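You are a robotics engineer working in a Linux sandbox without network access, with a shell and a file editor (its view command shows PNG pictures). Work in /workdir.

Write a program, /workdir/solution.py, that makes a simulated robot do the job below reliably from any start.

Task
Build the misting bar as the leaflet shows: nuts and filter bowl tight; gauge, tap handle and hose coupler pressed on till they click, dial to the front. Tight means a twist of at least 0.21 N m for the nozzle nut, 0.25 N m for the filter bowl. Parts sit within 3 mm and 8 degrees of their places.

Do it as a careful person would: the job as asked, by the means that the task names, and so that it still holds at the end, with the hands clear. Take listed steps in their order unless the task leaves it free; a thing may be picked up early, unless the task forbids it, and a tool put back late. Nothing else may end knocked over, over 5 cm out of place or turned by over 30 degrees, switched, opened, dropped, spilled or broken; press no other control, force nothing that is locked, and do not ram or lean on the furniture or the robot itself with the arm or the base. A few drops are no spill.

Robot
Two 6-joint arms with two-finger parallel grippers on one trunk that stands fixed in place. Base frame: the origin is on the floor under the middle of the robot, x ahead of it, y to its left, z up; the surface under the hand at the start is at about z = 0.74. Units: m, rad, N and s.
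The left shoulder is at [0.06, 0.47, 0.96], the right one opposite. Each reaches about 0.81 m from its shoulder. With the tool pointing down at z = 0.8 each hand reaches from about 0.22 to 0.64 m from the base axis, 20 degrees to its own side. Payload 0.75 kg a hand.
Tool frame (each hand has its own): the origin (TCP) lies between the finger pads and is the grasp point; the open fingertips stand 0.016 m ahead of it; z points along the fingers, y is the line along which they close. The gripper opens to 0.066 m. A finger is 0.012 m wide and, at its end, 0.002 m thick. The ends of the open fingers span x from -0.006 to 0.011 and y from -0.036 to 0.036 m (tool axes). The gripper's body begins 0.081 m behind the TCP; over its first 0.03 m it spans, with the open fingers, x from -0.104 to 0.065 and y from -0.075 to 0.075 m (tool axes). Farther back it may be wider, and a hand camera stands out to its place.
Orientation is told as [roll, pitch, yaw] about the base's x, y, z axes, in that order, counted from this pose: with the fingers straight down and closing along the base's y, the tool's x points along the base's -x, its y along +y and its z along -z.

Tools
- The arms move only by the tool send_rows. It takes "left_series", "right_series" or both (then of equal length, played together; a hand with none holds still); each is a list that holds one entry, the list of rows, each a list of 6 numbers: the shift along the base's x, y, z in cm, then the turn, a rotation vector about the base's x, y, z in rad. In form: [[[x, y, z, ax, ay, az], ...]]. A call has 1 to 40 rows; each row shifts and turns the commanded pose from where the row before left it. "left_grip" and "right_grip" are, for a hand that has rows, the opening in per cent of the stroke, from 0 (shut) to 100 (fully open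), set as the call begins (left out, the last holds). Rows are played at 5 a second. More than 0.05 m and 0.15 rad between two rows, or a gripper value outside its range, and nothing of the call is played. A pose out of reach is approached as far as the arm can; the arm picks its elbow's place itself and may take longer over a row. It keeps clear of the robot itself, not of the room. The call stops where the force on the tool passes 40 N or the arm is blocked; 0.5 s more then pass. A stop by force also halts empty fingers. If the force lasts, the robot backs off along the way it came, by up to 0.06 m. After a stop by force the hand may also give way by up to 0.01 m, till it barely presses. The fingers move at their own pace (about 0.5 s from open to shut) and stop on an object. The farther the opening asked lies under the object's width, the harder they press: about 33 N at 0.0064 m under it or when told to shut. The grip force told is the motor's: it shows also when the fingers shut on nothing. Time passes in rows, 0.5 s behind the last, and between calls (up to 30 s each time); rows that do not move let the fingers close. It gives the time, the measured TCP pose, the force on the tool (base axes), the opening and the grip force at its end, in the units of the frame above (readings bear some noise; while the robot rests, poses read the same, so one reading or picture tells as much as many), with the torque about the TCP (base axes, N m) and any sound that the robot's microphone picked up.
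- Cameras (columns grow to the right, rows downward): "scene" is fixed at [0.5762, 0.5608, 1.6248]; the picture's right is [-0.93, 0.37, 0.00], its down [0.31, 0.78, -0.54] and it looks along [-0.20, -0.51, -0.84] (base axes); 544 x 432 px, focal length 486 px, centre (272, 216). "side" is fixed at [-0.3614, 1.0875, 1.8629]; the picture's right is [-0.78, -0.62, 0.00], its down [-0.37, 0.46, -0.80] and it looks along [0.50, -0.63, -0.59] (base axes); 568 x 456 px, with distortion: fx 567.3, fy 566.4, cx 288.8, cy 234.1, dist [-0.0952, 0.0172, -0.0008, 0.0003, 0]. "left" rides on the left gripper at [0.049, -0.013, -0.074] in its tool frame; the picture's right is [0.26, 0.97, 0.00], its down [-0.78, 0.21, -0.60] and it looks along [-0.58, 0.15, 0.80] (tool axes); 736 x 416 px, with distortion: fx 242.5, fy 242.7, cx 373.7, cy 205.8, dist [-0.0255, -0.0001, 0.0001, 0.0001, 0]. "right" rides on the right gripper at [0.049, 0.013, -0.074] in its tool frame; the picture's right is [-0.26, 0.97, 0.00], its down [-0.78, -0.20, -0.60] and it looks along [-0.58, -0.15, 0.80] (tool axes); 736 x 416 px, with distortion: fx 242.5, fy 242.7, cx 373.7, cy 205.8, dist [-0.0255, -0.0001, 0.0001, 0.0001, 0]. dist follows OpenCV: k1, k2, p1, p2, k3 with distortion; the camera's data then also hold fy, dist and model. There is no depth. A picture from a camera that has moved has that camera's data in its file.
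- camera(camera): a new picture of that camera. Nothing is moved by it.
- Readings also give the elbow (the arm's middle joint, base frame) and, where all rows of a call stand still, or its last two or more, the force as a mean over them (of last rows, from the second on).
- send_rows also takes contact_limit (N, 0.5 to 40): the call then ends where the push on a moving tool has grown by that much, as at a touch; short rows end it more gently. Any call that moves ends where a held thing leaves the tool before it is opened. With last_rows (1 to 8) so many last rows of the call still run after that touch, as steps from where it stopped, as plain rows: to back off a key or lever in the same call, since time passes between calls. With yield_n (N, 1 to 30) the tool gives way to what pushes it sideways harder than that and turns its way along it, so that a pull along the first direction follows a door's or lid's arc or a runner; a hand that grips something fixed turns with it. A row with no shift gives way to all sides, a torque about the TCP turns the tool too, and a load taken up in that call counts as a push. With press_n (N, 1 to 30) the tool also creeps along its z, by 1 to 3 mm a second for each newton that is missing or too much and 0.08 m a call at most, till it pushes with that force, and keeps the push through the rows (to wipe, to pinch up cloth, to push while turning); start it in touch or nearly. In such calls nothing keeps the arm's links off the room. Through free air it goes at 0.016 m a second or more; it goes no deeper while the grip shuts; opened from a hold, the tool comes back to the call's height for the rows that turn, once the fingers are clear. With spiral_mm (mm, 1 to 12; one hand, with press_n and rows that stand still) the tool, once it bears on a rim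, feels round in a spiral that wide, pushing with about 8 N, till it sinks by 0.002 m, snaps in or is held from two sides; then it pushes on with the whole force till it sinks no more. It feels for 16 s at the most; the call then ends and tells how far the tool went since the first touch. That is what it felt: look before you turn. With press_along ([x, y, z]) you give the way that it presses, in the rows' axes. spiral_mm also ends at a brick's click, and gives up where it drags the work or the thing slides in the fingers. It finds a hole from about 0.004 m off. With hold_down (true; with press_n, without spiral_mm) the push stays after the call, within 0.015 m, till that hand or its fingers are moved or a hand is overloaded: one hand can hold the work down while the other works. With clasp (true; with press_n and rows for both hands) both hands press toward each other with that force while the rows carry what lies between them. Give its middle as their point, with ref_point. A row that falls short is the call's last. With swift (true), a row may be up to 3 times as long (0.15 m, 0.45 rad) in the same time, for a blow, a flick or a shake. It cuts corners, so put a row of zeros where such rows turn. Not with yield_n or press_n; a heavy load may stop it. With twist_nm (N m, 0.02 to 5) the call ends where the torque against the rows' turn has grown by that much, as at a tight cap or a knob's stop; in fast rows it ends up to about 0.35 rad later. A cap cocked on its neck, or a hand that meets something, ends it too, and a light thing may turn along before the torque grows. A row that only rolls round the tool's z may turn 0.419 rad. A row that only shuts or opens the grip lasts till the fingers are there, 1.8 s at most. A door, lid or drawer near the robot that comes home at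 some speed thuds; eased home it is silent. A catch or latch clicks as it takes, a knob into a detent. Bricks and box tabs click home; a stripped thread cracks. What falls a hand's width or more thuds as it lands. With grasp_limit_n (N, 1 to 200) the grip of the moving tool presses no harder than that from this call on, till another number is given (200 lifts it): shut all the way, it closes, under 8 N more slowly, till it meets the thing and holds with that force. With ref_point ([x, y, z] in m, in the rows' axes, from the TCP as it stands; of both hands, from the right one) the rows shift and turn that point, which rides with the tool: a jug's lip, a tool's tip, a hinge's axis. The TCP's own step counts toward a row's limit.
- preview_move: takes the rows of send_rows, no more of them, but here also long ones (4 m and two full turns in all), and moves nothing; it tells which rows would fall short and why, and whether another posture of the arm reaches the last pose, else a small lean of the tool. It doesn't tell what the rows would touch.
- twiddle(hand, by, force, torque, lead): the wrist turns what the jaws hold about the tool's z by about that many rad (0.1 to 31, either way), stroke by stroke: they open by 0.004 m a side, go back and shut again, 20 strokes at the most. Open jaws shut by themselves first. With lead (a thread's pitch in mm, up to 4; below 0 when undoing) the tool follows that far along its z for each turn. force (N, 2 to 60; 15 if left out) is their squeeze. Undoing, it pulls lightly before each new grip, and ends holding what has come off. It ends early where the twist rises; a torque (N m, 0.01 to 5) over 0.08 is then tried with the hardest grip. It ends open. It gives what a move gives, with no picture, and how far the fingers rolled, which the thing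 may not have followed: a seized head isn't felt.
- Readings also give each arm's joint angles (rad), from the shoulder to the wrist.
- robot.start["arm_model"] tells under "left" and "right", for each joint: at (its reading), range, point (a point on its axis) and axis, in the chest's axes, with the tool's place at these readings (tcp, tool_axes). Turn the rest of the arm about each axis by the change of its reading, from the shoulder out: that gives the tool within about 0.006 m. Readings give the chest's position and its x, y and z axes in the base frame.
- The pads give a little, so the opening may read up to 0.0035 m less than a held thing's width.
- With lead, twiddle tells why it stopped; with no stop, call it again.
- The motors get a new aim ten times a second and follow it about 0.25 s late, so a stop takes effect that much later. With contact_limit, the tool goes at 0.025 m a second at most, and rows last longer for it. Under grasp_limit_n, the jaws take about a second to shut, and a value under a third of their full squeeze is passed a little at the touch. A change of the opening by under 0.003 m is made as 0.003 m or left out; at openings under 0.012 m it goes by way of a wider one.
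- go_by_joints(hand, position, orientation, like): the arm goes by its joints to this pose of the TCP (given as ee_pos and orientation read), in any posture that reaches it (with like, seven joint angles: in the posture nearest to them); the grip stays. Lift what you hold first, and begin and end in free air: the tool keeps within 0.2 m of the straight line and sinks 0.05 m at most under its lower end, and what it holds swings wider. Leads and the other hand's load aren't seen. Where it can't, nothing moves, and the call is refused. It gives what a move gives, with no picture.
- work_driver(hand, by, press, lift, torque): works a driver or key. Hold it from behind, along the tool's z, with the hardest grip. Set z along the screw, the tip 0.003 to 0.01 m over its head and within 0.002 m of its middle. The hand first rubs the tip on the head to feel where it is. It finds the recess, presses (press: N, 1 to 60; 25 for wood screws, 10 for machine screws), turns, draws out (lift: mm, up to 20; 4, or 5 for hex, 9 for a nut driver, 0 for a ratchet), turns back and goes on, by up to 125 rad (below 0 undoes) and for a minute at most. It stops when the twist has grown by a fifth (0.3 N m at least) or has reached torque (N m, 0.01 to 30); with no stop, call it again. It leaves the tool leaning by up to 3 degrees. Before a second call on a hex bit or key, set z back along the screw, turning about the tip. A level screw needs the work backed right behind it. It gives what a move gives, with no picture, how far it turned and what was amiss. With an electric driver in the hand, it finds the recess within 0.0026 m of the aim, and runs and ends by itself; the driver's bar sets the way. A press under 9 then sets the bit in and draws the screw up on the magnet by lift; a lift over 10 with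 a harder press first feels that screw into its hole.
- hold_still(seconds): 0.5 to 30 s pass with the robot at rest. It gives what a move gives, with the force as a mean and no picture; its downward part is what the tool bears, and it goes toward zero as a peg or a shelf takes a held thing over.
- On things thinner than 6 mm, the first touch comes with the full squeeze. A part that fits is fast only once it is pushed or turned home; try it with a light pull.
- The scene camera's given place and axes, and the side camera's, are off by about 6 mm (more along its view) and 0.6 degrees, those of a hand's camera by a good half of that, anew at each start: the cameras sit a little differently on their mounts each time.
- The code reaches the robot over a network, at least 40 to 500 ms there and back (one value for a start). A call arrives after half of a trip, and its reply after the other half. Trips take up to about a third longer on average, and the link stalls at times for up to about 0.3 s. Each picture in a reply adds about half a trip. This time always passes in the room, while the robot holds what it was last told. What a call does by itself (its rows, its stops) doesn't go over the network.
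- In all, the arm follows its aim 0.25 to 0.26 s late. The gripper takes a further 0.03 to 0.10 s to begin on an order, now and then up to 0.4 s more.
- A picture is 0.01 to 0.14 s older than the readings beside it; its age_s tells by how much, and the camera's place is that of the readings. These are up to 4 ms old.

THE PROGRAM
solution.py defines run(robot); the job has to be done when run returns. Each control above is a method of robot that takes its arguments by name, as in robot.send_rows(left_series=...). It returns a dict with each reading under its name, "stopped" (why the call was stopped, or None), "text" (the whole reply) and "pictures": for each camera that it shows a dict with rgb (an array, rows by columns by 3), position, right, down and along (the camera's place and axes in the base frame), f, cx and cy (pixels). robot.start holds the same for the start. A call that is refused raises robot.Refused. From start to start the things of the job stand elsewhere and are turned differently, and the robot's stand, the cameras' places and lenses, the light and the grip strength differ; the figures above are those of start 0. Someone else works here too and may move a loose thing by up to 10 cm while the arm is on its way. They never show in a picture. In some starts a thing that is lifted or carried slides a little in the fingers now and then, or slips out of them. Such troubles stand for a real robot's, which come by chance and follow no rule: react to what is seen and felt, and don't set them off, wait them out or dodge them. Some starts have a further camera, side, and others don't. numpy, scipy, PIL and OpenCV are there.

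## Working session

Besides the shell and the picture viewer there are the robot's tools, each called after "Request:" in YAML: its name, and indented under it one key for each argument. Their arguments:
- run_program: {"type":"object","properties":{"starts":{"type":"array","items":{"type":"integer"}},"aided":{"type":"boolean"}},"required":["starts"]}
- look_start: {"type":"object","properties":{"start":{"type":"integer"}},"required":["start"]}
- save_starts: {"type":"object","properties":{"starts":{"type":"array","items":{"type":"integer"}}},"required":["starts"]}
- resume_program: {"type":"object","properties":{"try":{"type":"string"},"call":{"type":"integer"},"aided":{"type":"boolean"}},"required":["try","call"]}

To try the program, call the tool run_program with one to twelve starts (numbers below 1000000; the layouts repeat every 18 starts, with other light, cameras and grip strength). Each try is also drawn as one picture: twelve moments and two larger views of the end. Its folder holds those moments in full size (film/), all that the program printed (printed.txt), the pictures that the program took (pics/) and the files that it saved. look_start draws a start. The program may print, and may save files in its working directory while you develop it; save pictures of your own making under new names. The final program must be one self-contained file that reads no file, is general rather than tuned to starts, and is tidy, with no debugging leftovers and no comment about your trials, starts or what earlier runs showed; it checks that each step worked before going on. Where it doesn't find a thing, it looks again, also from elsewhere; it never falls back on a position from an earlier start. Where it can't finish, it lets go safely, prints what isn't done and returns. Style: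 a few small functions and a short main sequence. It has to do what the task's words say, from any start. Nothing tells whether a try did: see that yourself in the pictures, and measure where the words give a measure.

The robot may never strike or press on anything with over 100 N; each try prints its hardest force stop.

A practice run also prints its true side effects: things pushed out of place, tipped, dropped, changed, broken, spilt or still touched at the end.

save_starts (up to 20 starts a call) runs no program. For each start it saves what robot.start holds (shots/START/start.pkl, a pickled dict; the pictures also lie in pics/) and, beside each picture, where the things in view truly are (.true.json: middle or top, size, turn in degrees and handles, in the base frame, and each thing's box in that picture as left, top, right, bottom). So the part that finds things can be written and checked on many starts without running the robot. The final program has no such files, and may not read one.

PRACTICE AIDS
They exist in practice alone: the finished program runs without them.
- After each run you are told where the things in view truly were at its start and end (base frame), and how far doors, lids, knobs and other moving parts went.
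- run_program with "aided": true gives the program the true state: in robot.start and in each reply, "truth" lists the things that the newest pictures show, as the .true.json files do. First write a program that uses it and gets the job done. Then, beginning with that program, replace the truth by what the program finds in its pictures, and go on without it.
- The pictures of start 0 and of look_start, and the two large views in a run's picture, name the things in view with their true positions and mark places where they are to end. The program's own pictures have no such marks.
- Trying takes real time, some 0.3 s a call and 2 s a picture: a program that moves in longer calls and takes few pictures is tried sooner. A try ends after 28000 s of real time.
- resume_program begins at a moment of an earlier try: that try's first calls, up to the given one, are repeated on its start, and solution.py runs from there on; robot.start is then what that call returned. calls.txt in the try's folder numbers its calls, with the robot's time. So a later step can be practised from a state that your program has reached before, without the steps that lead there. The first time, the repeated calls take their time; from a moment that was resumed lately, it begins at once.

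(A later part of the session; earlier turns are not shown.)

```bash
cd /workdir; cat src/i_job.py
```

```text
# ---------------------------------------------------------------- handling parts

class Seat:
    """Where a part belongs on the manifold and what makes it fast. Heights are those of its foot (mm): where it
    can first touch, where it is let go, where it then rests and where it ends."""

    def __init__(self, kind, y, heights, fasten=None, play=1):
        self.kind, self.y, self.fasten, self.play, self.part = kind, y * MM, fasten, play, None
        self.mouth, self.release, self.rest, self.home = np.array(heights) * MM

    def at(self, bench, height):
        return bench.bar @ pose(p=(0, self.y, height))


def grip(arm, part, grasp):
    arm.grip(0)
    if not max(grasp.width - 5 * MM, 1.5 * MM) < arm.width < grasp.width + 7 * MM:
        raise Setback(f'the {part.kind.name} was missed')


def take(bench, arm, part, grasp):
    """Grips a part after two closer looks at it, and lifts it; returns the tool's pose on it."""
    kind, P = part.kind, part.pose @ grasp.G
    tilt = max(kind.wobble, 0.025)
    turns = [tilt, tilt, 0.15 if kind.symmetry or abs(part.pose[2, 2]) < 0.95 else 1e-3]
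    bench.use(arm)
    arm.travel(shifted(P, -0.045 * P[:3, 2]), opening=grasp.opening)
    for back in 0.02, 0.008:
        M, shown = bench.check(part, [bench.look(arm)], spread([3 * MM, 3 * MM, 0.5 * MM], turns))
        if not shown or norm(apply(M, kind.middle) - part.middle) > 8 * MM:
            raise Setback(f'the {kind.name} is not where it was seen')
        part.pose = grounded(kind, M)
        P = part.pose @ grasp.G
        arm.settle(shifted(P, -back * P[:3, 2]), tries=3)
    arm.move(P, rest=1)
    grip(arm, part, grasp)
    arm.taken_at, G = arm.pose, inv(part.pose) @ arm.pose
    arm.move(shifted(arm.pose, UP * 0.012), arm.within_reach(shifted(arm.pose, UP * 0.035)))
    return G @ pose(p=(0, -apply(inv(grasp.G) @ G, PINCH)[1], 0))


def in_hand(bench, arm, part, G):
    """Looks at the held part, which may have slid or turned between the fingers; returns the tool's pose on it."""
    def fitted(prior, x=0, z=0, turn=0):
        part.pose = tool @ twist(np.array([x, 0, z, 0, turn, 0]), PINCH) @ inv(G)
        return bench.check(part, [view], axes @ prior @ axes.T)

    part.pose, wobble = arm.pose @ inv(G), part.kind.wobble
    view = bench.look(arm)
    tool = view.C @ inv(arm.calibration.mount)
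    axes, loose = np.kron(np.eye(2), tool[:3, :3]), spread([3 * MM, 0.7 * MM, 3 * MM], [2 * wobble, 0.2, 2 * wobble])
    fits = [fitted(spread([1.5 * MM, 0.7 * MM, 1.5 * MM], wobble)), fitted(loose)]
    if max(shown for _, shown in fits) < 0.45:
        fits += [fitted(loose, *start) for start in product((0, -5 * MM, 5 * MM), (0, -5 * MM, 5 * MM), (0, -0.4, 0.4))]
    M, shown = max(fits, key=lambda fit: fit[1] + 0.1 * (fit is fits[0]))
    if not shown:
        raise Setback(f'the {part.kind.name} does not show in the hand as it was taken')
    log('   in hand', '%.2f' % shown, fmt(offset(inv(inv(M) @ tool), inv(G))))  # DEV
    part.pose = M
    return inv(M) @ tool


def let_go(arm, part, G, opening):
    part.pose, arm.taken_at = arm.pose @ inv(G), None
    arm.grip(opening)
    arm.rise(max(0.03, part.middle[2] + part.kind.height / 2 - arm.pose[2, 3] + 0.025))


def respun(bench, arm, part, G, grasp, M):
    """The tool's pose on the held part, taken in the spin in which the arm can best put it at M."""
    held = Grasp(G, grasp.width / MM, (grasp.opening - grasp.width) / MM, 0)
    cost, spun = best_spin(arm, part.kind, M, held, bench.scene(part) + BEHIND, False)
    if cost == np.inf:
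        raise Setback(f'the {part.kind.name} has turned in the hand')
    return inv(M) @ spun @ G


def lower(bench, arm, part, G, grasp, place, depth):
    """Lowers the held part to the pose place(), feeling for an opening so far above it, and lets it go."""
    def over(height):
        return shifted(place() @ G, UP * (depth + height))

    arm.travel(over(0.012))
    for attempt in range(12):
        arm.settle(over(0.008), tries=2)
        G, before = in_hand(bench, arm, part, G), G
        if arm.strain(over(-depth)) == np.inf or norm(offset(G, before)[3:]) > 0.2:
            G = respun(bench, arm, part, G, grasp, place())
            arm.travel(over(0.012))
            continue
        top = shifted(over(3 * MM), rz(2.4 * attempt) @ [0.6 * MM * np.sqrt(max(attempt - 1, 0)), 0, 0])
        arm.settle(top, 0.7 * MM)
        left = arm.sink(top, depth + 3 * MM)
        log('   sunk, left', fmt(left))  # DEV
        if left < 3 * MM:
            return let_go(arm, part, G, grasp.opening)
        arm.move(top)
    raise Setback(f'the {part.kind.name} does not go in')


def set_down(bench, arm, part, G, grasp, M):
    """Stands or lays the held part on the mat or in its holder, to take it anew."""
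    kind = part.kind
    in_holder = any(norm(M[:3, 3] - holder[:3, 3]) < MM for holder in kind.holders)
    lower(bench, arm, part, G, grasp, lambda: M, 12.5 * MM if in_holder else 2 * MM)
    part.pose = settled(kind, part.pose)
    seen, shown = bench.check(part, [bench.look(arm)], spread([3 * MM, 3 * MM, 1 * MM], 0.04))
    if not shown or kind.turn_between(seen, settled(kind, M)) > 0.25:
        raise Setback(f'the {kind.name} did not stay as it was set down')
    part.pose = kind.levelled(grounded(kind, seen))


def sighted(bench, seat, part, views, play):
    """Looks for a part about its seat and moves it there if it shows; tells whether it sits within the play."""
    kind, fits = part.kind, []
    prior = spread(np.array([0.7, 0.7, 4]) * MM * play, [0.04 * play, 0.04 * play, 0.15 if kind.symmetry else 1e-3])
    spun = min(kind.spins, key=lambda spin: norm(offset(bench.bar @ spin, part.pose)[3:]))
    last = part.pose
    for height in {seat.rest, seat.home}:
        part.pose = seat.at(bench, height) @ spun
        fits.append(bench.check(part, views, prior, (8 + 2 * play, 7, 4, 3, 2)))
    M, shown = max(fits, key=lambda entry: entry[1])
    due = seat.at(bench, np.clip(M[2, 3], seat.home, seat.rest)) @ spun
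    d = offset(M, due)
    sits = shown and norm(d[:2]) < (1.8 + 0.7 * play) * MM and max(abs(d[2]) / (3 * MM), kind.turn_between(M, due) / 0.1) < play
    part.pose, part.fitted = M if shown else last, bool(sits)
    seat.part = part if sits else None
    log('   sighted', '%.2f' % shown, sits, fmt(d), 'z', fmt(M[2, 3]))  # DEV
    return shown


def confirm(bench, seat, part, arm, play=1):
    """Makes sure that a part sits in its seat."""
    sighted(bench, seat, part, [bench.look(arm)], play)
    if not seat.part:
        raise Setback(f'the {part.kind.name} does not sit in its place')


def choose(bench, seat):
    """The loose part and the move that are cheapest, and whether that move ends at the seat."""
    kind, goal, options = seat.kind, seat.at(bench, seat.release), []
    for part in bench.loose(kind):
        obstacles = bench.scene(part) + BEHIND
        takes = usable(bench.arms, kind, part.pose, obstacles, True)
        options.append((part, obstacles, takes, cheapest(takes, usable(None, kind, goal, obstacles, False, takes))))
    part, _, _, move = min(options, key=lambda option: option[3][0])
    if move[0] < 8:
        return part, move, True
    return min((detour(bench, goal, *option) for option in options), key=lambda option: option[1][0])


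def detour(bench, goal, part, obstacles, takes, direct):
    """The best first move by way of a resting place, unless the direct one is better."""
    kind, best = part.kind, (part, direct, True)
    puts = usable(bench.arms, kind, goal, obstacles, False)
    for M in resting_places(kind, bench):
        first = cheapest(takes, usable(None, kind, M, obstacles, False, takes))
        if first[0] + 2 < best[1][0]:
            second = cheapest(usable(None, kind, settled(kind, M), obstacles, True, puts), puts)
            cost = first[0] + min(second[0], 30) + 2
            best = (part, (cost, *first[1:]), False) if cost < best[1][0] else best
    return best


def bring(bench, seat):
    """Brings a part to its seat, or sets it down so that it can be brought there."""
    bench.search(seat.kind, np.array([0, np.sign(seat.y), 0]))
    if not bench.loose(seat.kind):
        raise Setback(f'no {seat.kind.name} is to be seen')
    part, move, direct = choose(bench, seat)
    bench.in_doubt = part
    if move[0] == np.inf:
        raise Setback(f'the {part.kind.name} cannot be reached')
    cost, arm, grasp, part.pose, target = move
    log(part.kind.name, 'direct' if direct else 'detour', arm.hand, 'cost %.1f' % cost, 'lean %.0f' % np.degrees(angle(grasp.G[:3, 2], -UP)), 'w', fmt(grasp.width), show(part.pose), '->', show(target))  # DEV
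    spin = inv(seat.at(bench, seat.release)) @ target
    grasp.price += 1
    G = take(bench, arm, part, grasp)
    for either in bench.arms:
        either.clicked = False
    if direct:
        lower(bench, arm, part, G, grasp, lambda: seat.at(bench, seat.release) @ spin, seat.mouth - seat.release)
        confirm(bench, seat, part, arm, seat.play)
    else:
        set_down(bench, arm, part, G, grasp, target)
    grasp.price -= 1


# ---------------------------------------------------------------- making parts fast

def tighten(arm, poses, enough):
    """Turns on in small steps till the twist reads enough or the fingers slip; returns the greatest twist."""
    peak = 0
    for M in poses:
        arm.move(M, push=8, rest=2)
        peak = max(peak, arm.torque[2])
        if peak > enough:
            break
    return peak


def screw(bench, seat, tight):
    """Turns a nut or the bowl home in strokes, and on to more than the twist that counts as tight."""
    part, grasp, twist_read, pull = seat.part, seat.kind.grasps[0], 0, np.zeros(3)
    foot, on_seat, height = np.clip(part.pose[2, 3], seat.home, seat.rest), False, apply(grasp.G, PINCH)[2]
    centre = seat.at(bench, foot + height)[:3, 3]
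    arm, lean, first, last = strokes(bench.arms, centre, grasp.opening, bench.scene(part) + BEHIND)
    log('screw', arm.hand, 'lean %.0f' % np.degrees(lean), 'yaws %.2f %.2f' % (first, last))  # DEV

    def at(yaw):
        return pinching(seat.at(bench, foot + height)[:3, 3], lean, yaw)

    def arc(start, end, step=0.12, aside=0):
        yaws = np.linspace(start, end, int(abs(end - start) / step) + 2)[1:]
        return [shifted(at(yaw), aside * (first - yaw) / (first - last)) for yaw in yaws]

    bench.use(arm)
    arm.travel(shifted(at(first), UP * 0.03), opening=grasp.opening)
    arm.settle(shifted(at(first), UP * 0.012), tries=2)
    for _ in range(int(26 / (first - last)) + 3):
        bench.look(arm)
        arm.settle(at(first), tries=4)
        grip(arm, part, grasp)
        arm.move(at(first), push=8)
        if on_seat:
            twist_read = tighten(arm, arc(first, max(last, first - 1.1), 0.08), 1.9 * tight + 0.3 * abs(lean))
        on_seat = not on_seat and not arm.attempt(*arc(first, last, aside=pull), push=8, twist_nm=0.14, rest=2)
        turn = (first - np.arctan2(-arm.pose[0, 1], arm.pose[1, 1]) + 0.3) % (2 * np.pi) - 0.3
        drag = -arm.error(at(first - turn))[:3] * [1, 1, 0]
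        log('   turned %.2f' % turn, on_seat, '%.2f' % twist_read, 'drag', fmt(drag[:2]), 'pull', fmt(pull[:2]), 'at', fmt(seat.at(bench, 0)[:2, 3] - [0, seat.y]))  # DEV
        pull = np.clip(pull - 0.7 * drag, -8 * MM, 8 * MM)
        bench.slide(pose(p=0.7 * drag))
        foot = max(foot - turn / np.pi * MM, seat.home)
        part.pose = seat.at(bench, foot)
        arm.grip(grasp.opening)
        if twist_read > tight + 0.06:
            break
        arm.move(at(first - turn), *arc(first - turn, first), rest=1)
    arm.rise(0.03)
    confirm(bench, seat, part, arm)
    if twist_read <= tight + 0.06 or part.pose[2, 3] > seat.home + 2.5 * MM:
        raise Setback(f'the {part.kind.name} is not tight')


def tamp(bench, seat):
    """Centres a ring that hangs on the filter head and pushes it down, with a fingertip on its high and its low side."""
    part = seat.part
    for _ in range(4):
        centre, slope = seat.at(bench, seat.home + 9 * MM)[:3, 3], part.pose[:2, 2]
        if part.pose[2, 3] < seat.home + 4 * MM and norm(slope) < 0.1:
            return
        poses = [pinching(centre, lean, yaw) for lean in LEANS[:5] for yaw in np.arange(24) * np.pi / 12]
        prices = [20 * abs(P[1::-1, 1] * [1, -1] @ slope) for P in poses]
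        arm, P = handiest(bench.arms, list(zip(prices, poses)), STROKE, BEHIND)
        above = shifted(P, UP * 0.017)
        bench.use(arm)
        arm.travel(shifted(P, UP * 0.028), opening=STROKE)
        arm.settle(shifted(P, -UP * 1.5 * MM), 0.7 * MM)
        arm.grip(51.5 * MM)
        arm.grip(58 * MM)
        arm.move(above)
        arm.grip(45 * MM)
        arm.settle(above, 0.7 * MM)
        arm.sink(above, 0.017)
        arm.move(P, push=10, rest=3)
        arm.move(shifted(P, UP * 0.015), shifted(P, UP * 0.045), rest=1)
        confirm(bench, seat, part, arm, seat.play)
    raise Setback('the ring is not down')


def press(bench, seat):
    """Pushes a part home with the shut fingertips till it clicks."""
    part, poses = seat.part, []
    if any(arm.clicked for arm in bench.arms):
        return
    for lean in np.r_[LEANS[:6], -LEANS[1:6]]:
        corner = np.array([4.8 * np.clip(lean / 0.2, -1, 1), 0, 4]) * MM
        for yaw in np.arange(12) * np.pi / 6:
            P = pinching(seat.at(bench, seat.rest + part.kind.height)[:3, 3], lean, yaw)
            poses.append((abs(lean), shifted(P, -P[:3, :3] @ corner)))
    arm, P = handiest(bench.arms, poses, 0, bench.scene(part) + BEHIND)
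    bench.use(arm)
    arm.travel(shifted(P, UP * 0.02))
    arm.grip(0)
    arm.settle(shifted(P, UP * 6 * MM))
    arm.sink(shifted(P, UP * 6 * MM), 6 * MM)
    for push in range(10, 50, 5):
        if arm.clicked or arm.force[2] > 33 or not arm.attempt(P, push=push, rest=3):
            break
    arm.move(shifted(P, UP * 0.004), shifted(P, UP * 0.02))
    arm.grip(0.04)
    confirm(bench, seat, part, arm)
    if not arm.clicked:
        raise Setback(f'the {part.kind.name} has not clicked')


# ---------------------------------------------------------------- the job

def free_hand(arm):
    """Puts what the hand still holds back where it was taken, and lifts the hand clear."""
    arm.move(rest=3)
    if arm.taken_at is not None and arm.width > 1.5 * MM:
        arm.travel(shifted(arm.taken_at, UP * 0.035))
        arm.settle(shifted(arm.taken_at, UP * 0.02))
        arm.sink(shifted(arm.taken_at, UP * 0.02), 0.02)
    arm.taken_at = None
    arm.grip(arm.width + 0.012 * (arm.width > 1.5 * MM))
    arm.rise(0.045)


def recover(bench, seat):
    """Frees the hands after a setback and looks for the part that it concerned: in its seat, else round about."""
    part, place = bench.in_doubt, bench.in_doubt.middle
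    for arm in bench.arms:
        if arm.taken_at is not None:
            place = arm.pose[:3, 3] if arm.width < 1.5 * MM or arm.reply['stopped'] else arm.taken_at[:3, 3]
        if not arm.parked:
            free_hand(arm)
    views = bench.inspect(place * [1, 1, 0])
    near_seat = seeing(views, seat.at(bench, seat.rest)[:3, 3])
    if not (near_seat and sighted(bench, seat, part, near_seat, seat.play)):
        seat.part = None
        bench.parts.remove(part)
        bench.spot([part.kind], views)
    bench.in_doubt = seat.part


def fit(bench, seat):
    """Works on a part; tells whether it is then in its seat and fast."""
    if bench.in_doubt:
        recover(bench, seat)
    if not seat.part:
        bring(bench, seat)
    if seat.part and seat.fasten:
        seat.fasten(bench, seat)
    bench.in_doubt = None
    return seat.part is not None


def persist(action, tries):
    """Repeats an action through setbacks till it gives a result; None if it does not."""
    for _ in range(tries):
        try:
            result = action()
            if result:
                return result
        except Setback as trouble:
            print(trouble)
            setback(trouble)  # DEV


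def leaflet(bands):
    """The leaflet's steps in their order."""
    return ([Seat(STRAINER, y, (59.4, 42, 39.9, 39.9)) for y in OUTLET_Y]
            + [Seat(NOZZLES[band], y, (68.2, 62.6, 62.1, 62.1)) for y, band in zip(OUTLET_Y, bands)]
            + [Seat(NUT, y, (87.2, 55.5, 55.5, 50.8), partial(screw, tight=0.21)) for y in OUTLET_Y]
            + [Seat(RING, FILTER_Y, (64.5, 64.3, 56, 46), tamp, play=4),
               Seat(SCREEN, FILTER_Y, (59.2, 46.8, 46.3, 46.3)),
               Seat(BOWL, FILTER_Y, (99.5, 57.5, 57.5, 51.5), partial(screw, tight=0.25)),
               Seat(GAUGE, GAUGE_Y, (54.6, 44, 44, 42.1), press),
               Seat(HANDLE, TAP_Y, (57.1, 50.5, 50.5, 47.8), press),
               Seat(COUPLER, SPIGOT_Y, (62.4, 46, 46, 44.3), press)])


def prepare(bench):
    """Calibrates both arms, reads the bands and finds the loose parts; returns the steps."""
    views = bench.survey(bench.arms[1]) + bench.survey(bench.arms[0])
    [dump('survey', v, share=v.share) for v in views]  # DEV
    bench.bands = [bench.read_band(y, views) for y in OUTLET_Y]
    steps = leaflet(bench.bands)
    needed = Counter(seat.kind for seat in steps)
    for _ in range(2):
        bench.spot(needed, views)
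    for kind, seat in {seat.kind: seat for seat in steps}.items():
        bench.search(kind, np.array([0, np.sign(seat.y), 0]), needed[kind])
    return steps


def finish(bench):
    """Gets both hands empty and clear."""
    for arm in bench.arms:
        if not arm.parked:
            free_hand(arm)
            arm.park()
    return True


def run(robot):
    bench = Bench(robot)
    steps = persist(partial(prepare, bench), 3)
    while steps and persist(partial(fit, bench, steps[0]), 14):
        steps.pop(0)
    persist(partial(finish, bench), 3)
    if steps == []:
        print('The misting bar is built.')
    else:
        print('Not done: ' + (', '.join(seat.kind.name for seat in steps) if steps else 'the whole job'))
```

```bash
cd /workdir; cat src/c_vision.py src/d_arm.py src/e_find.py
```

```text
# ---------------------------------------------------------------- vision

OPPONENT = np.array([[.2, .2, .2], [.8, -.8, 0], [.4, .4, -.8]], np.float32)


def is_mat(rgb):
    r, g, b = np.moveaxis(rgb, -1, 0)
    return (g > 1.12 * r) & (b > 1.1 * r) & (np.abs(b - g) < 0.22 * g) & (g > 45) & (g < 2 * r)


def shade(shape, who, normals):
    return np.where(who[:, None] < 0, GREY, shape.rgb[who] * (0.67 + 0.33 * np.maximum(normals[:, 2:], -0.3)))


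class View:
    """A picture, white-balanced on the mat, with its camera's pose."""

    def __init__(self, picture, C):
        self.lens = {key: value for key, value in picture.items() if key != 'rgb'}
        self.C = C
        rgb = cv2.GaussianBlur(np.asarray(picture['rgb'], np.float32), (0, 0), 0.7)
        mat = rgb[::3, ::3][is_mat(rgb[::3, ::3])]
        gain = MAT / np.median(mat, 0) if len(mat) > 300 else np.ones(3)
        self.rgb = rgb * gain.astype(np.float32) if gain.max() < 1.8 else rgb
        self.free = np.ones(rgb.shape[:2], np.uint8)

    def distort(self, xy):
        k1, k2, p1, p2 = self.lens.get('dist', np.zeros(4))[:4]
        x, y = xy[..., 0], xy[..., 1]
        r2 = x * x + y * y
        g = 1 + r2 * (k1 + r2 * k2)
        return np.stack([x * g + 2 * p1 * x * y + p2 * (r2 + 2 * x * x),
                         y * g + p1 * (r2 + 2 * y * y) + 2 * p2 * x * y], -1)

    def scale(self):
        return np.array([self.lens['f'], self.lens.get('fy', self.lens['f'])]), (self.lens['cx'], self.lens['cy'])

    def pixels(self, X, C=None):
        Y, (f, centre) = apply(inv(self.C if C is None else C), X), self.scale()
        uv = self.distort(Y[..., :2] / np.maximum(Y[..., 2:], 0.35 * norm(Y)[..., None])) * f + centre
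        return np.where(Y[..., 2:] > 0.35 * norm(Y)[..., None], uv, -999.)

    def rays(self, uv):
        f, centre = self.scale()
        xy = seen = (uv - centre) / f
        for _ in range(6):
            xy = xy + seen - self.distort(xy)
        return unit(np.c_[xy, np.ones(len(xy))]) @ self.C[:3, :3].T

    @staticmethod
    def sample(image, uv):
        flat = uv.reshape(-1, 2).astype(np.float32)
        grid = np.pad(flat, ((0, 1024 - len(flat) % 1024), (0, 0))).reshape(-1, 1024, 2)
        out = cv2.remap(image, grid[..., 0], grid[..., 1], cv2.INTER_LINEAR)
        return out.reshape(-1, *image.shape[2:])[:len(flat)].reshape(uv.shape[:-1] + image.shape[2:])

    def shows(self, uv):
        return self.sample(self.free, uv) > 0

    def hide_fingers(self, mount, opening):
        """Takes the hand's own fingers out of the picture's usable part."""
        f, centre = self.scale()
        for corners in both_fingers(FINGER_WEDGE, opening) + both_fingers(FINGER_BASE, opening):
            chords = corners[:, None, None] + np.linspace(0, 1, 12)[:, None] * (corners - corners[:, None])[:, :, None]
            Y = apply(inv(mount), chords.reshape(-1, 3))
            xy = (Y[:, :2] / Y[:, 2:])[Y[:, 2] > 0.3 * norm(Y)]
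            hull = cv2.convexHull(xy.astype(np.float32))[:, 0]
            ring = hull[:, None] + np.linspace(0, 1, 8)[:, None] * (np.roll(hull, -1, 0) - hull)[:, None]
            cv2.fillPoly(self.free, [np.round(self.distort(ring.reshape(-1, 2)) * f + centre).astype(np.int32)], 0)
        self.free = cv2.erode(self.free, np.ones((3, 3), np.uint8))

    def normals(self, X, neighbours):
        return unit(self.pixels(neighbours) - self.pixels(X))[:, ::-1] * [1, -1]

    def edges(self, shape, others=None, gap=0.025):
        """The shape's visible edge points, their normals in the picture and the colour step due across them."""
        eye, scene = self.C[:3, 3], shape + others
        j, U, beside = shape.outline(eye, gap)
        keep = self.shows(self.pixels(shape.points(j, U)))
        j, U, X, beside = j[keep], U[keep], shape.points(j, U)[keep], shape.points(j, beside)[keep]
        uv, n = self.pixels(X), self.normals(X, beside)
        who, far, N = scene.cast(eye, self.rays(np.r_[uv - 0.8 * n, uv + 0.8 * n]))
        before, after = (shade(scene, who, N) @ OPPONENT.T).reshape(2, -1, 3)
        who, far, step = who.reshape(2, -1), far.reshape(2, -1) - norm(X - eye), after - before
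        keep = ((who == j) & (np.abs(far) < 8 * MM)).any(0) & ((far > -2 * MM) | (who == j)).all(0) & (norm(step) > 12)
        keep &= (who >= 0).all(0) | (shape.radius[j] < 0.1)
        return X[keep], n[keep], step[keep]

    def search(self, X, n, step, span):
        """For each edge point, how far along n the colour step most like the one due lies, and a weight."""
        t = np.arange(-span - 2, span + 3)
        uv, along_edge = self.pixels(X)[:, None] + t[:, None] * n[:, None], n[:, None, ::-1] * [1, -1]
        profile = sum(self.sample(self.rgb, uv + k * along_edge) for k in (-1, 0, 1)) @ OPPONENT.T / 3
        change, free = profile[:, 2:] - profile[:, :-2], self.shows(uv)
        size, like = norm(change), np.einsum('ktc,kc->kt', change, unit(step))
        merit = np.minimum(like ** 2 / (size + 1e-6) / norm(step)[:, None] * 2, 1) * (like > 0.6 * size)
        merit = (merit * (free[:, 2:] & free[:, :-2]))[:, 1:-1]
        merit *= (size[:, 1:-1] >= size[:, 2:]) & (size[:, 1:-1] >= size[:, :-2])
        best, k = (merit * np.exp(-0.5 * (t[2:-2] / span) ** 2)).argmax(1), np.arange(len(X))
        left, peak, right = size[k, best], size[k, best + 1], size[k, best + 2]
        fraction = np.clip(0.5 * (left - right) / np.minimum(left - 2 * peak + right, -1e-6), -.5, .5)
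        return t[best + 2] + fraction, np.where((merit[k, best] > 0.2) & (peak > 4), np.minimum(peak / 15, 1), 0)

    def slopes(self, X, n, centre):
        """How the points move along n in the picture under a twist about the centre."""
        uv = self.pixels(X)
        g = np.stack([((self.pixels(X + 1e-5 * e) - uv) * n).sum(1) / 1e-5 for e in np.eye(3)], 1)
        return np.c_[g, np.cross(X - centre, g)]


def align(views, edges_of, centre, prior, spans):
    """The twist about the centre that lays model edges on those in the views.

    edges_of(view, motion) gives the edges of the moved model; prior is the twist's information matrix.
    Returns the motion, the information that the pictures gave, and the share and number of edge points met."""
    motion, known = np.eye(4), []
    for k, span in enumerate(spans):
        if k % 2 == 0:
            known = [(apply(inv(motion), X), n, step) for X, n, step in (edges_of(v, motion) for v in views)]
        pivot, rows = apply(motion, centre), []
        for view, (X, n, step) in zip(views, known):
            X = apply(motion, X)
            rows.append(np.c_[view.slopes(X, n, pivot), np.transpose(view.search(X, n, step, span))])
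        J, d, w = np.split(np.concatenate(rows), [6, 7], 1)
        d, w, x = d[:, 0], w[:, 0], np.zeros(6)
        moved = np.r_[pivot - centre, rotvec(motion[:3, :3])]
        for width in span / np.array([2, 3, 4, 5]):
            weight = w / (1 + ((d - J @ x) / width) ** 2) ** 2 / (2 * width) ** 2
            information = J.T @ (J * weight[:, None])
            x = np.linalg.solve(information + prior, J.T @ (weight * d) - prior @ moved)
        motion = twist(x, pivot) @ motion
    met = ((w > 0) & (np.abs(d - J @ x) < 1)).sum()
    return motion, information, met / max(len(d), 1), met


def spread(shift, turn):
    """The information matrix of a pose known to within these deviations."""
    return np.diag(1 / np.r_[np.broadcast_to(shift, 3), np.broadcast_to(turn, 3)] ** 2)


SLIDING = spread([4 * MM, 4 * MM, 1e-5], [1e-5, 1e-5, 0.02])


def rough_slides(view, edges, centre):
    """Of many slides over the mat, the few that lay these edges best on those in the view."""
    (X, n, step), gap, fits = edges, 18 * norm(view.C[:3, 3] - centre) / view.lens['f'], []
    for i, k, turn in product(range(-4, 5), range(-4, 5), (-0.12, 0, 0.12)):
        start = twist(np.array([i * gap, k * gap, 0, 0, 0, turn]), centre)
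        motion, _, _, met = align([view], lambda _, m: (apply(m @ start, X), n, step), apply(start, centre),
                                  SLIDING / 9, (14, 9, 5, 3))
        fits.append((met, motion @ start))
    return [motion for _, motion in sorted(fits, key=lambda fit: -fit[0])[:8]]


def finger_edges(view, M, opening):
    """Edge points of the fingers of a tool at M, their outward normals in the picture and the colour step due."""
    found = []
    for lines, side in zip(both_fingers(FINGER_EDGES, opening), (-1, 1)):
        middle = apply(M, [3 * MM, side * (opening / 2 + 3 * MM), -15 * MM])
        for (a, b), t in zip(apply(M, lines), ((.05, .8, 14), (.25, .75, 4), (.06, .7, 14))):
            X = a + np.linspace(*t)[:, None] * (b - a)
            n = view.normals(X, X + 1e-3 * (b - a))
            found.append(np.c_[X, n * np.sign(((view.pixels(X) - view.pixels(middle)) * n).sum(1))[:, None]])
    X, n = np.split(np.concatenate(found), [3], 1)
    return X, n, np.tile([45., -20, -5], (len(X), 1))


def find_mount(views, opening, nominal):
    """The hand camera's pose in the tool frame, from the fingers' edges in its views."""
    fits = []
    for d in np.r_[np.zeros((1, 3)), np.array(list(product((-5, 5), (-4, 4), (-6, 6)))) * MM]:
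        for view in views:
            view.C = shifted(nominal, d)
        motion, _, share, _ = align(views, lambda v, m: finger_edges(v, m, opening), view.C[:3, 3],
                                    spread(8 * MM, 0.007), (26, 16, 10, 5, 3, 3))
        fits.append((share, inv(motion) @ view.C))
    return max(fits, key=lambda fit: fit[0])[1]


def find_bench(view, shape):
    """A rough camera pose, by matching the mat's pattern seen from above with the bench's."""
    def grid(xs, ys):
        return np.stack(np.broadcast_arrays(xs[:, None], ys[None], 0.), -1)

    cell = 8 * MM
    xs, ys = np.arange(-34, 23) * cell, np.arange(-62, 63) * cell
    model = grid(xs, ys)
    who = shape.cast(UP * 50, unit(model.reshape(-1, 3) - UP * 50))[0].reshape(model.shape[:2])
    pattern = np.where(who == 1, 1, np.where(who == 0, -1, -2)).astype(np.float32)
    seen = np.where(is_mat(view.rgb), 1, -1).astype(np.float32) * view.free
    ground, eye, ranked = grid(np.arange(-54, 43) * cell, np.arange(-92, 93) * cell), view.C[:3, 3], []
    for roll in np.radians([-7, -3.5, 0, 3.5, 7]):
        for pitch in np.radians([-7, -3.5, 0, 3.5, 7]):
            for yaw in np.radians(np.arange(-18, 19, 3)):
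                C = twist(np.array([0, 0, 0, roll, pitch, yaw]), eye) @ view.C
                above = view.sample(seen, view.pixels(ground, C))
                match = cv2.matchTemplate(above, pattern, cv2.TM_CCORR)
                i, k = np.unravel_index(match.argmax(), match.shape)
                cover = np.abs(above[i:i + len(xs), k:k + len(ys)] * pattern).sum()
                ranked.append((2.5 * match[i, k] - 1.5 * cover, shifted(C, model[0, 0] - ground[i, k])))
    return [C for _, C in sorted(ranked, key=lambda entry: -entry[0])[:6]]


# ---------------------------------------------------------------- an arm: calibration and motion

BENCH_GUESS = pose(p=(0.495, -0.03, 0.748))
ERROR_SD = np.r_[.02, .02, .02, .05, .05, .07, .08, .1, .005, .012, .012, .12, [.5 * MM] * 3, [.003] * 3]
LOOK_NOISE = np.linalg.inv(spread(0.35 * MM, 0.0015))


def screws(points, axes, at):
    """The twists at a point that turns about these axes give."""
    return np.c_[np.cross(axes, at - points), axes].T


class Calibration:
    """Joint offsets, the bench's place and the tool's offset, fitted to where the camera saw itself."""

    def __init__(self, hand):
        self.hand, self.mount = hand, MOUNT[hand]
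        self.x, self.covariance, self.sightings = np.zeros(18), np.diag(ERROR_SD ** 2), []

    def frames(self):
        return twist(self.x[6:12], np.zeros(3)) @ inv(BENCH_GUESS), twist(self.x[12:], np.zeros(3))

    def true(self, read):
        """The tool's true pose on the bench for a pose as the robot reads it."""
        base, tool = self.frames()
        return base @ forward(self.hand, inverse(self.hand, read) + self.x[:6])[0] @ tool

    def joints(self, M):
        """The joint readings at which the tool truly has the pose M."""
        base, tool = self.frames()
        return inverse(self.hand, inv(base) @ M @ inv(tool)) - self.x[:6]

    def read(self, M):
        return forward(self.hand, self.joints(M))[0]

    def camera(self, read):
        """The camera's pose and its derivatives by the calibration's numbers."""
        base, tool = self.frames()
        M, points, axes = forward(self.hand, inverse(self.hand, read) + self.x[:6])
        M = base @ M @ tool
        C, still = M @ self.mount, np.zeros((3, 3))
        return C, np.c_[screws(apply(base, points), axes @ base[:3, :3].T, C[:3, 3]),
                        np.r_[np.eye(3), still], screws(self.x[6:9], np.eye(3), C[:3, 3]),
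                        np.r_[M[:3, :3], still], screws(M[:3, 3], M[:3, :3].T, C[:3, 3])]

    def learn(self, read, C, information):
        self.sightings.append((read, C, np.linalg.inv(np.linalg.inv(information + np.eye(6)) + LOOK_NOISE)))
        for _ in range(5 if len(self.sightings) < 6 else 1):
            H, g = np.diag(ERROR_SD ** -2), -self.x / ERROR_SD ** 2
            for read, C, W in self.sightings:
                expected, A = self.camera(read)
                r = offset(C, expected)
                W = W / (1 + r @ W @ r / 40 * (len(self.sightings) >= 6))
                H, g = H + A.T @ W @ A, g + A.T @ W @ r
            self.covariance = np.linalg.inv(H)
            self.x = self.x + self.covariance @ g

    def place(self, view, read, shape, others=None):
        """Sets the view's camera pose from the bench in its picture and learns from it; tells whether it could."""
        def fitted(start, prior, spans, least):
            view.C = start
            motion, information, share, met = align(
                [view], lambda v, m: v.edges(shape.at(m), others and others.at(m)), start[:3, 3], prior, spans)
            return share * (met > least), inv(motion) @ start, information

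        expected, A = self.camera(read)
        doubt = 2 * A @ self.covariance @ A.T + 2 * LOOK_NOISE
        blur = np.sqrt(np.trace(doubt[:3, :3]) / 0.2 ** 2 + np.trace(doubt[3:, 3:])) * view.lens['f']
        spans, least = ((20, 14, 9, 5, 3, 3), 150) if blur > 5 else ((5, 3, 3), 40)
        fits = [fitted(expected, np.linalg.inv(doubt), spans, least)]
        if blur > 10 and fits[0][0] < 0.65:
            fits += [fitted(start, spread(0.02, 0.06), spans, least) for start in find_bench(view, shape)]
        share, C, information = max(fits, key=lambda fit: fit[0])
        view.C = C if share > 0.5 else expected
        view.share, view.blur = share, blur  # DEV
        if share > 0.5:
            self.learn(read, C, information)
        return share > 0.5


# ---------------------------------------------------------------- finding parts

def misfit(seen, due, darkest=0.55):
    """From 0 to 1, how unlike the colour due a colour is, whatever the light on it."""
    light, light_due = seen.mean(-1), due.mean(-1)
    hue, hue_due = seen - light[..., None], due - light_due[..., None]
    k = np.clip((hue * hue_due).sum(-1) / ((hue_due ** 2).sum(-1) + 1), 0.85 * darkest, 1.6)[..., None]
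    off_hue = norm(hue - k * hue_due) / (4 + 0.07 * light + 0.18 * norm(k * hue_due))
    off_light = (light - np.clip(light, darkest * light_due, 1.3 * light_due + 12)) / (8 + 0.08 * light)
    return 1 - np.exp(-off_hue ** 2 - off_light ** 2)


class Patch:
    """A square of a view round a point, to compare with shapes drawn there."""
    SIZE = 45

    def __init__(self, view, centre, radius, scene):
        self.eye = view.C[:3, 3]
        across = unit(np.cross(centre - self.eye, view.C[:3, 0]))
        self.axes = np.array([across, unit(np.cross(centre - self.eye, across))])
        self.cell = radius / (self.SIZE // 2)
        X = centre + (np.indices((self.SIZE, self.SIZE))[::-1].reshape(2, -1).T * self.cell - radius) @ self.axes
        self.rays, self.seen = unit(X - self.eye), view.sample(view.rgb, view.pixels(X))
        self.free = view.shows(view.pixels(X))
        who, self.far, N = scene.cast(self.eye, self.rays)
        self.plain, self.gains = np.where(who >= 0, misfit(self.seen, shade(scene, who, N), 0.5), 0.8), {}

    def compare(self, shape):
        """How much better the shape explains the pixels, how many it explains, and how many it covers."""
        who, far, N = shape.cast(self.eye, self.rays)
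        front = (far < self.far) & self.free
        wrong = misfit(self.seen[front], shade(shape, who[front], N[front]))
        return np.array([(self.plain[front] - wrong).sum(), (1 - wrong).sum(), front.sum()])

    def light(self, shape):
        """How bright the shape shows, as a share of its brightness in the open."""
        who, far, N = shape.cast(self.eye, self.rays)
        front = (far < self.far) & self.free
        seen, due = self.seen[front], shade(shape, who[front], N[front])
        alike = misfit(seen, due, 0.25) < 0.5
        if alike.sum() <= 0.3 * len(alike):
            return 1
        return np.clip(np.median(seen[alike].sum(1) / due[alike].sum(1)), 0.3, 1)

    def slide(self, shape, shifts):
        """Roughly how much better the shape explains the pixels at each of these shifts."""
        who, far, _ = shape.cast(self.eye, self.rays)
        total, square = 0, (self.SIZE, self.SIZE)
        for rgb in set(map(tuple, shape.rgb)):
            if rgb not in self.gains:
                gain = (self.plain - misfit(self.seen, np.array(rgb), 0.45)) * self.free
                self.gains[rgb] = gain.reshape(square).astype(np.float32)
            stencil = ((far < self.far) & (shape.rgb == rgb).all(1)[who]).reshape(square).astype(np.float32)
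            total = total + cv2.filter2D(self.gains[rgb], -1, stencil, borderType=cv2.BORDER_CONSTANT)
        return View.sample(total, shifts @ self.axes.T / self.cell + self.SIZE // 2)


def blobs(view, kind, scene):
    """Points on the table under the patches of a kind's colour that the scene does not explain."""
    rgb, eye = view.rgb[::2, ::2], view.C[:3, 3]
    mask = (misfit(rgb, np.array(kind.colour, np.float32), 0.4) < 0.5) & (view.free[::2, ::2] > 0)
    rays = view.rays(np.argwhere(mask)[:, ::-1] * 2.)
    X = eye + rays * (kind.key_height - eye[2]) / np.minimum(rays[:, 2:], -0.01)
    keep = (norm(X - eye) < 0.42) & on_table(X)
    who, _, N = scene.cast(eye, rays[keep])
    keep[keep] = (who >= 0) & (misfit(rgb[mask][keep], shade(scene, who, N), 0.5) > 0.6)
    mask[mask] = keep
    mask = cv2.morphologyEx(mask.astype(np.uint8), cv2.MORPH_OPEN, np.ones((2, 2), np.uint8))
    _, _, stats, middles = cv2.connectedComponentsWithStats(mask)
    rays = view.rays(middles[1:] * 2 - 1)
    far = (kind.key_height - eye[2]) / np.minimum(rays[:, 2], -0.01)
    area = stats[1:, 4] * (2 * far / view.lens['f']) ** 2
    return [(a, point) for a, point in zip(area, eye + rays * far[:, None]) if a > 25 * MM ** 2]


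def refine(kind, M, views, scene, prior, spans=(6, 4, 3, 3, 2), light=1):
    """The part's pose fitted to its edges in the views, and the share of them that was met."""
    shape = kind.shape.lit(light)
    motion, _, share, _ = align(views, lambda v, m: v.edges(shape.at(m @ M), scene, 0.012),
                                apply(M, kind.middle), prior, spans)
    return motion @ M, share


def nearby(scene, point, reach=0.07):
    """The solids that may show round a point."""
    return Shape([s for s, near in zip(scene.solids, norm(scene.pose[:, :3, 3] - point) < scene.radius + reach) if near])


def on_table(X):
    return (np.abs(X[..., 0] + 0.04) < 0.21) & (np.abs(X[..., 1]) < 0.59)


def ground(X):
    """The height of the mat or the table under points."""
    return np.where((np.abs(X[..., 0] + 0.05) < 0.17) & (np.abs(X[..., 1]) < 0.44), 0, TABLE_Z * MM)


def seeing(views, point, most=4):
    """The nearest views that show a point."""
    near = [v for v in views if v.shows(v.pixels(point)) and norm(v.C[:3, 3] - point) < 0.45]
    return sorted(near, key=lambda v: norm(v.C[:3, 3] - point))[:most]


def resting_poses(kind, point, patches, scene):
    """For each way in which a part can rest, the few poses near a point that suit the patches' colours best."""
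    steps = np.linspace(-0.7, 0.7, 21) * kind.extent
    eye = point * [1, 1, 0] + 5 * UP
    floor = point * [1, 1, 0] + np.stack(np.meshgrid(steps, steps, [0]), -1).reshape(-1, 3)
    top = eye[2] - scene.cast(eye, unit(floor - eye))[1]
    floor[:, 2] = np.where(np.abs(top) < 0.025, top, ground(floor))
    places = np.r_[floor, np.minimum(floor, [1, 1, 3.5 * MM])]
    guesses = []
    for R, height in kind.rests:
        centre = np.r_[point[:2], height]
        shape = kind.shape.at(pose(R, centre - R @ kind.middle))
        gains = sum(patch.slide(shape, places + UP * height - centre) for patch in patches)
        guesses.append((gains.max(), pose(R, places[gains.argmax()] + UP * height - R @ kind.middle)))
    chosen = []
    for _, M in sorted(guesses, key=lambda guess: -guess[0]):
        alike = [other for other in chosen if abs(M[2, 2] - other[2, 2]) + abs(M[2, 0] - other[2, 0]) < 0.01]
        if len(alike) < 3 and all(kind.turn_between(M, other) > 0.5 for other in alike):
            chosen.append(M)
    return chosen


def recognise(kind, point, views, scene):
    """The poses near a point in which the views show a part of this kind, each as (merit, kind, pose)."""
    scene, views, found = nearby(scene, point), seeing(views, point), []
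    patches = [Patch(v, point, 1.7 * kind.extent, scene) for v in views]

    def colours(M):
        gain, good, covered = sum(patch.compare(kind.shape.at(M)) for patch in patches)
        return gain / len(patches) * (patches[0].cell / MM) ** 2, good / (covered + 5)

    for M in resting_poses(kind, point, patches, scene) if views else []:
        if colours(M)[1] > 0.4:
            tilt = 0.005 if abs(M[2, 2]) > 0.99 else 0.15
            M, share = refine(kind, M, views, scene, spread(3 * MM, [tilt, tilt, 0.2]))
            gain, match = colours(M)
            if share > 0.42 and match > 0.55 and gain > 80 and on_table(M[:3, 3]):
                found.append((gain * share, kind, M))
    return found


def detect(kind, views, scene):
    """The parts of a kind that the views may show on the table, each as (merit, kind, pose)."""
    found, tried = [], []
    for _, point in sorted((blob for v in views for blob in blobs(v, kind, scene)), key=lambda blob: -blob[0]):
        if all(norm((point - other)[:2]) > 0.6 * kind.extent for other in tried):
            here = recognise(kind, point, views, scene)
            found += here
            tried += [point] + [apply(M, kind.middle) for _, _, M in here]
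    return found
```

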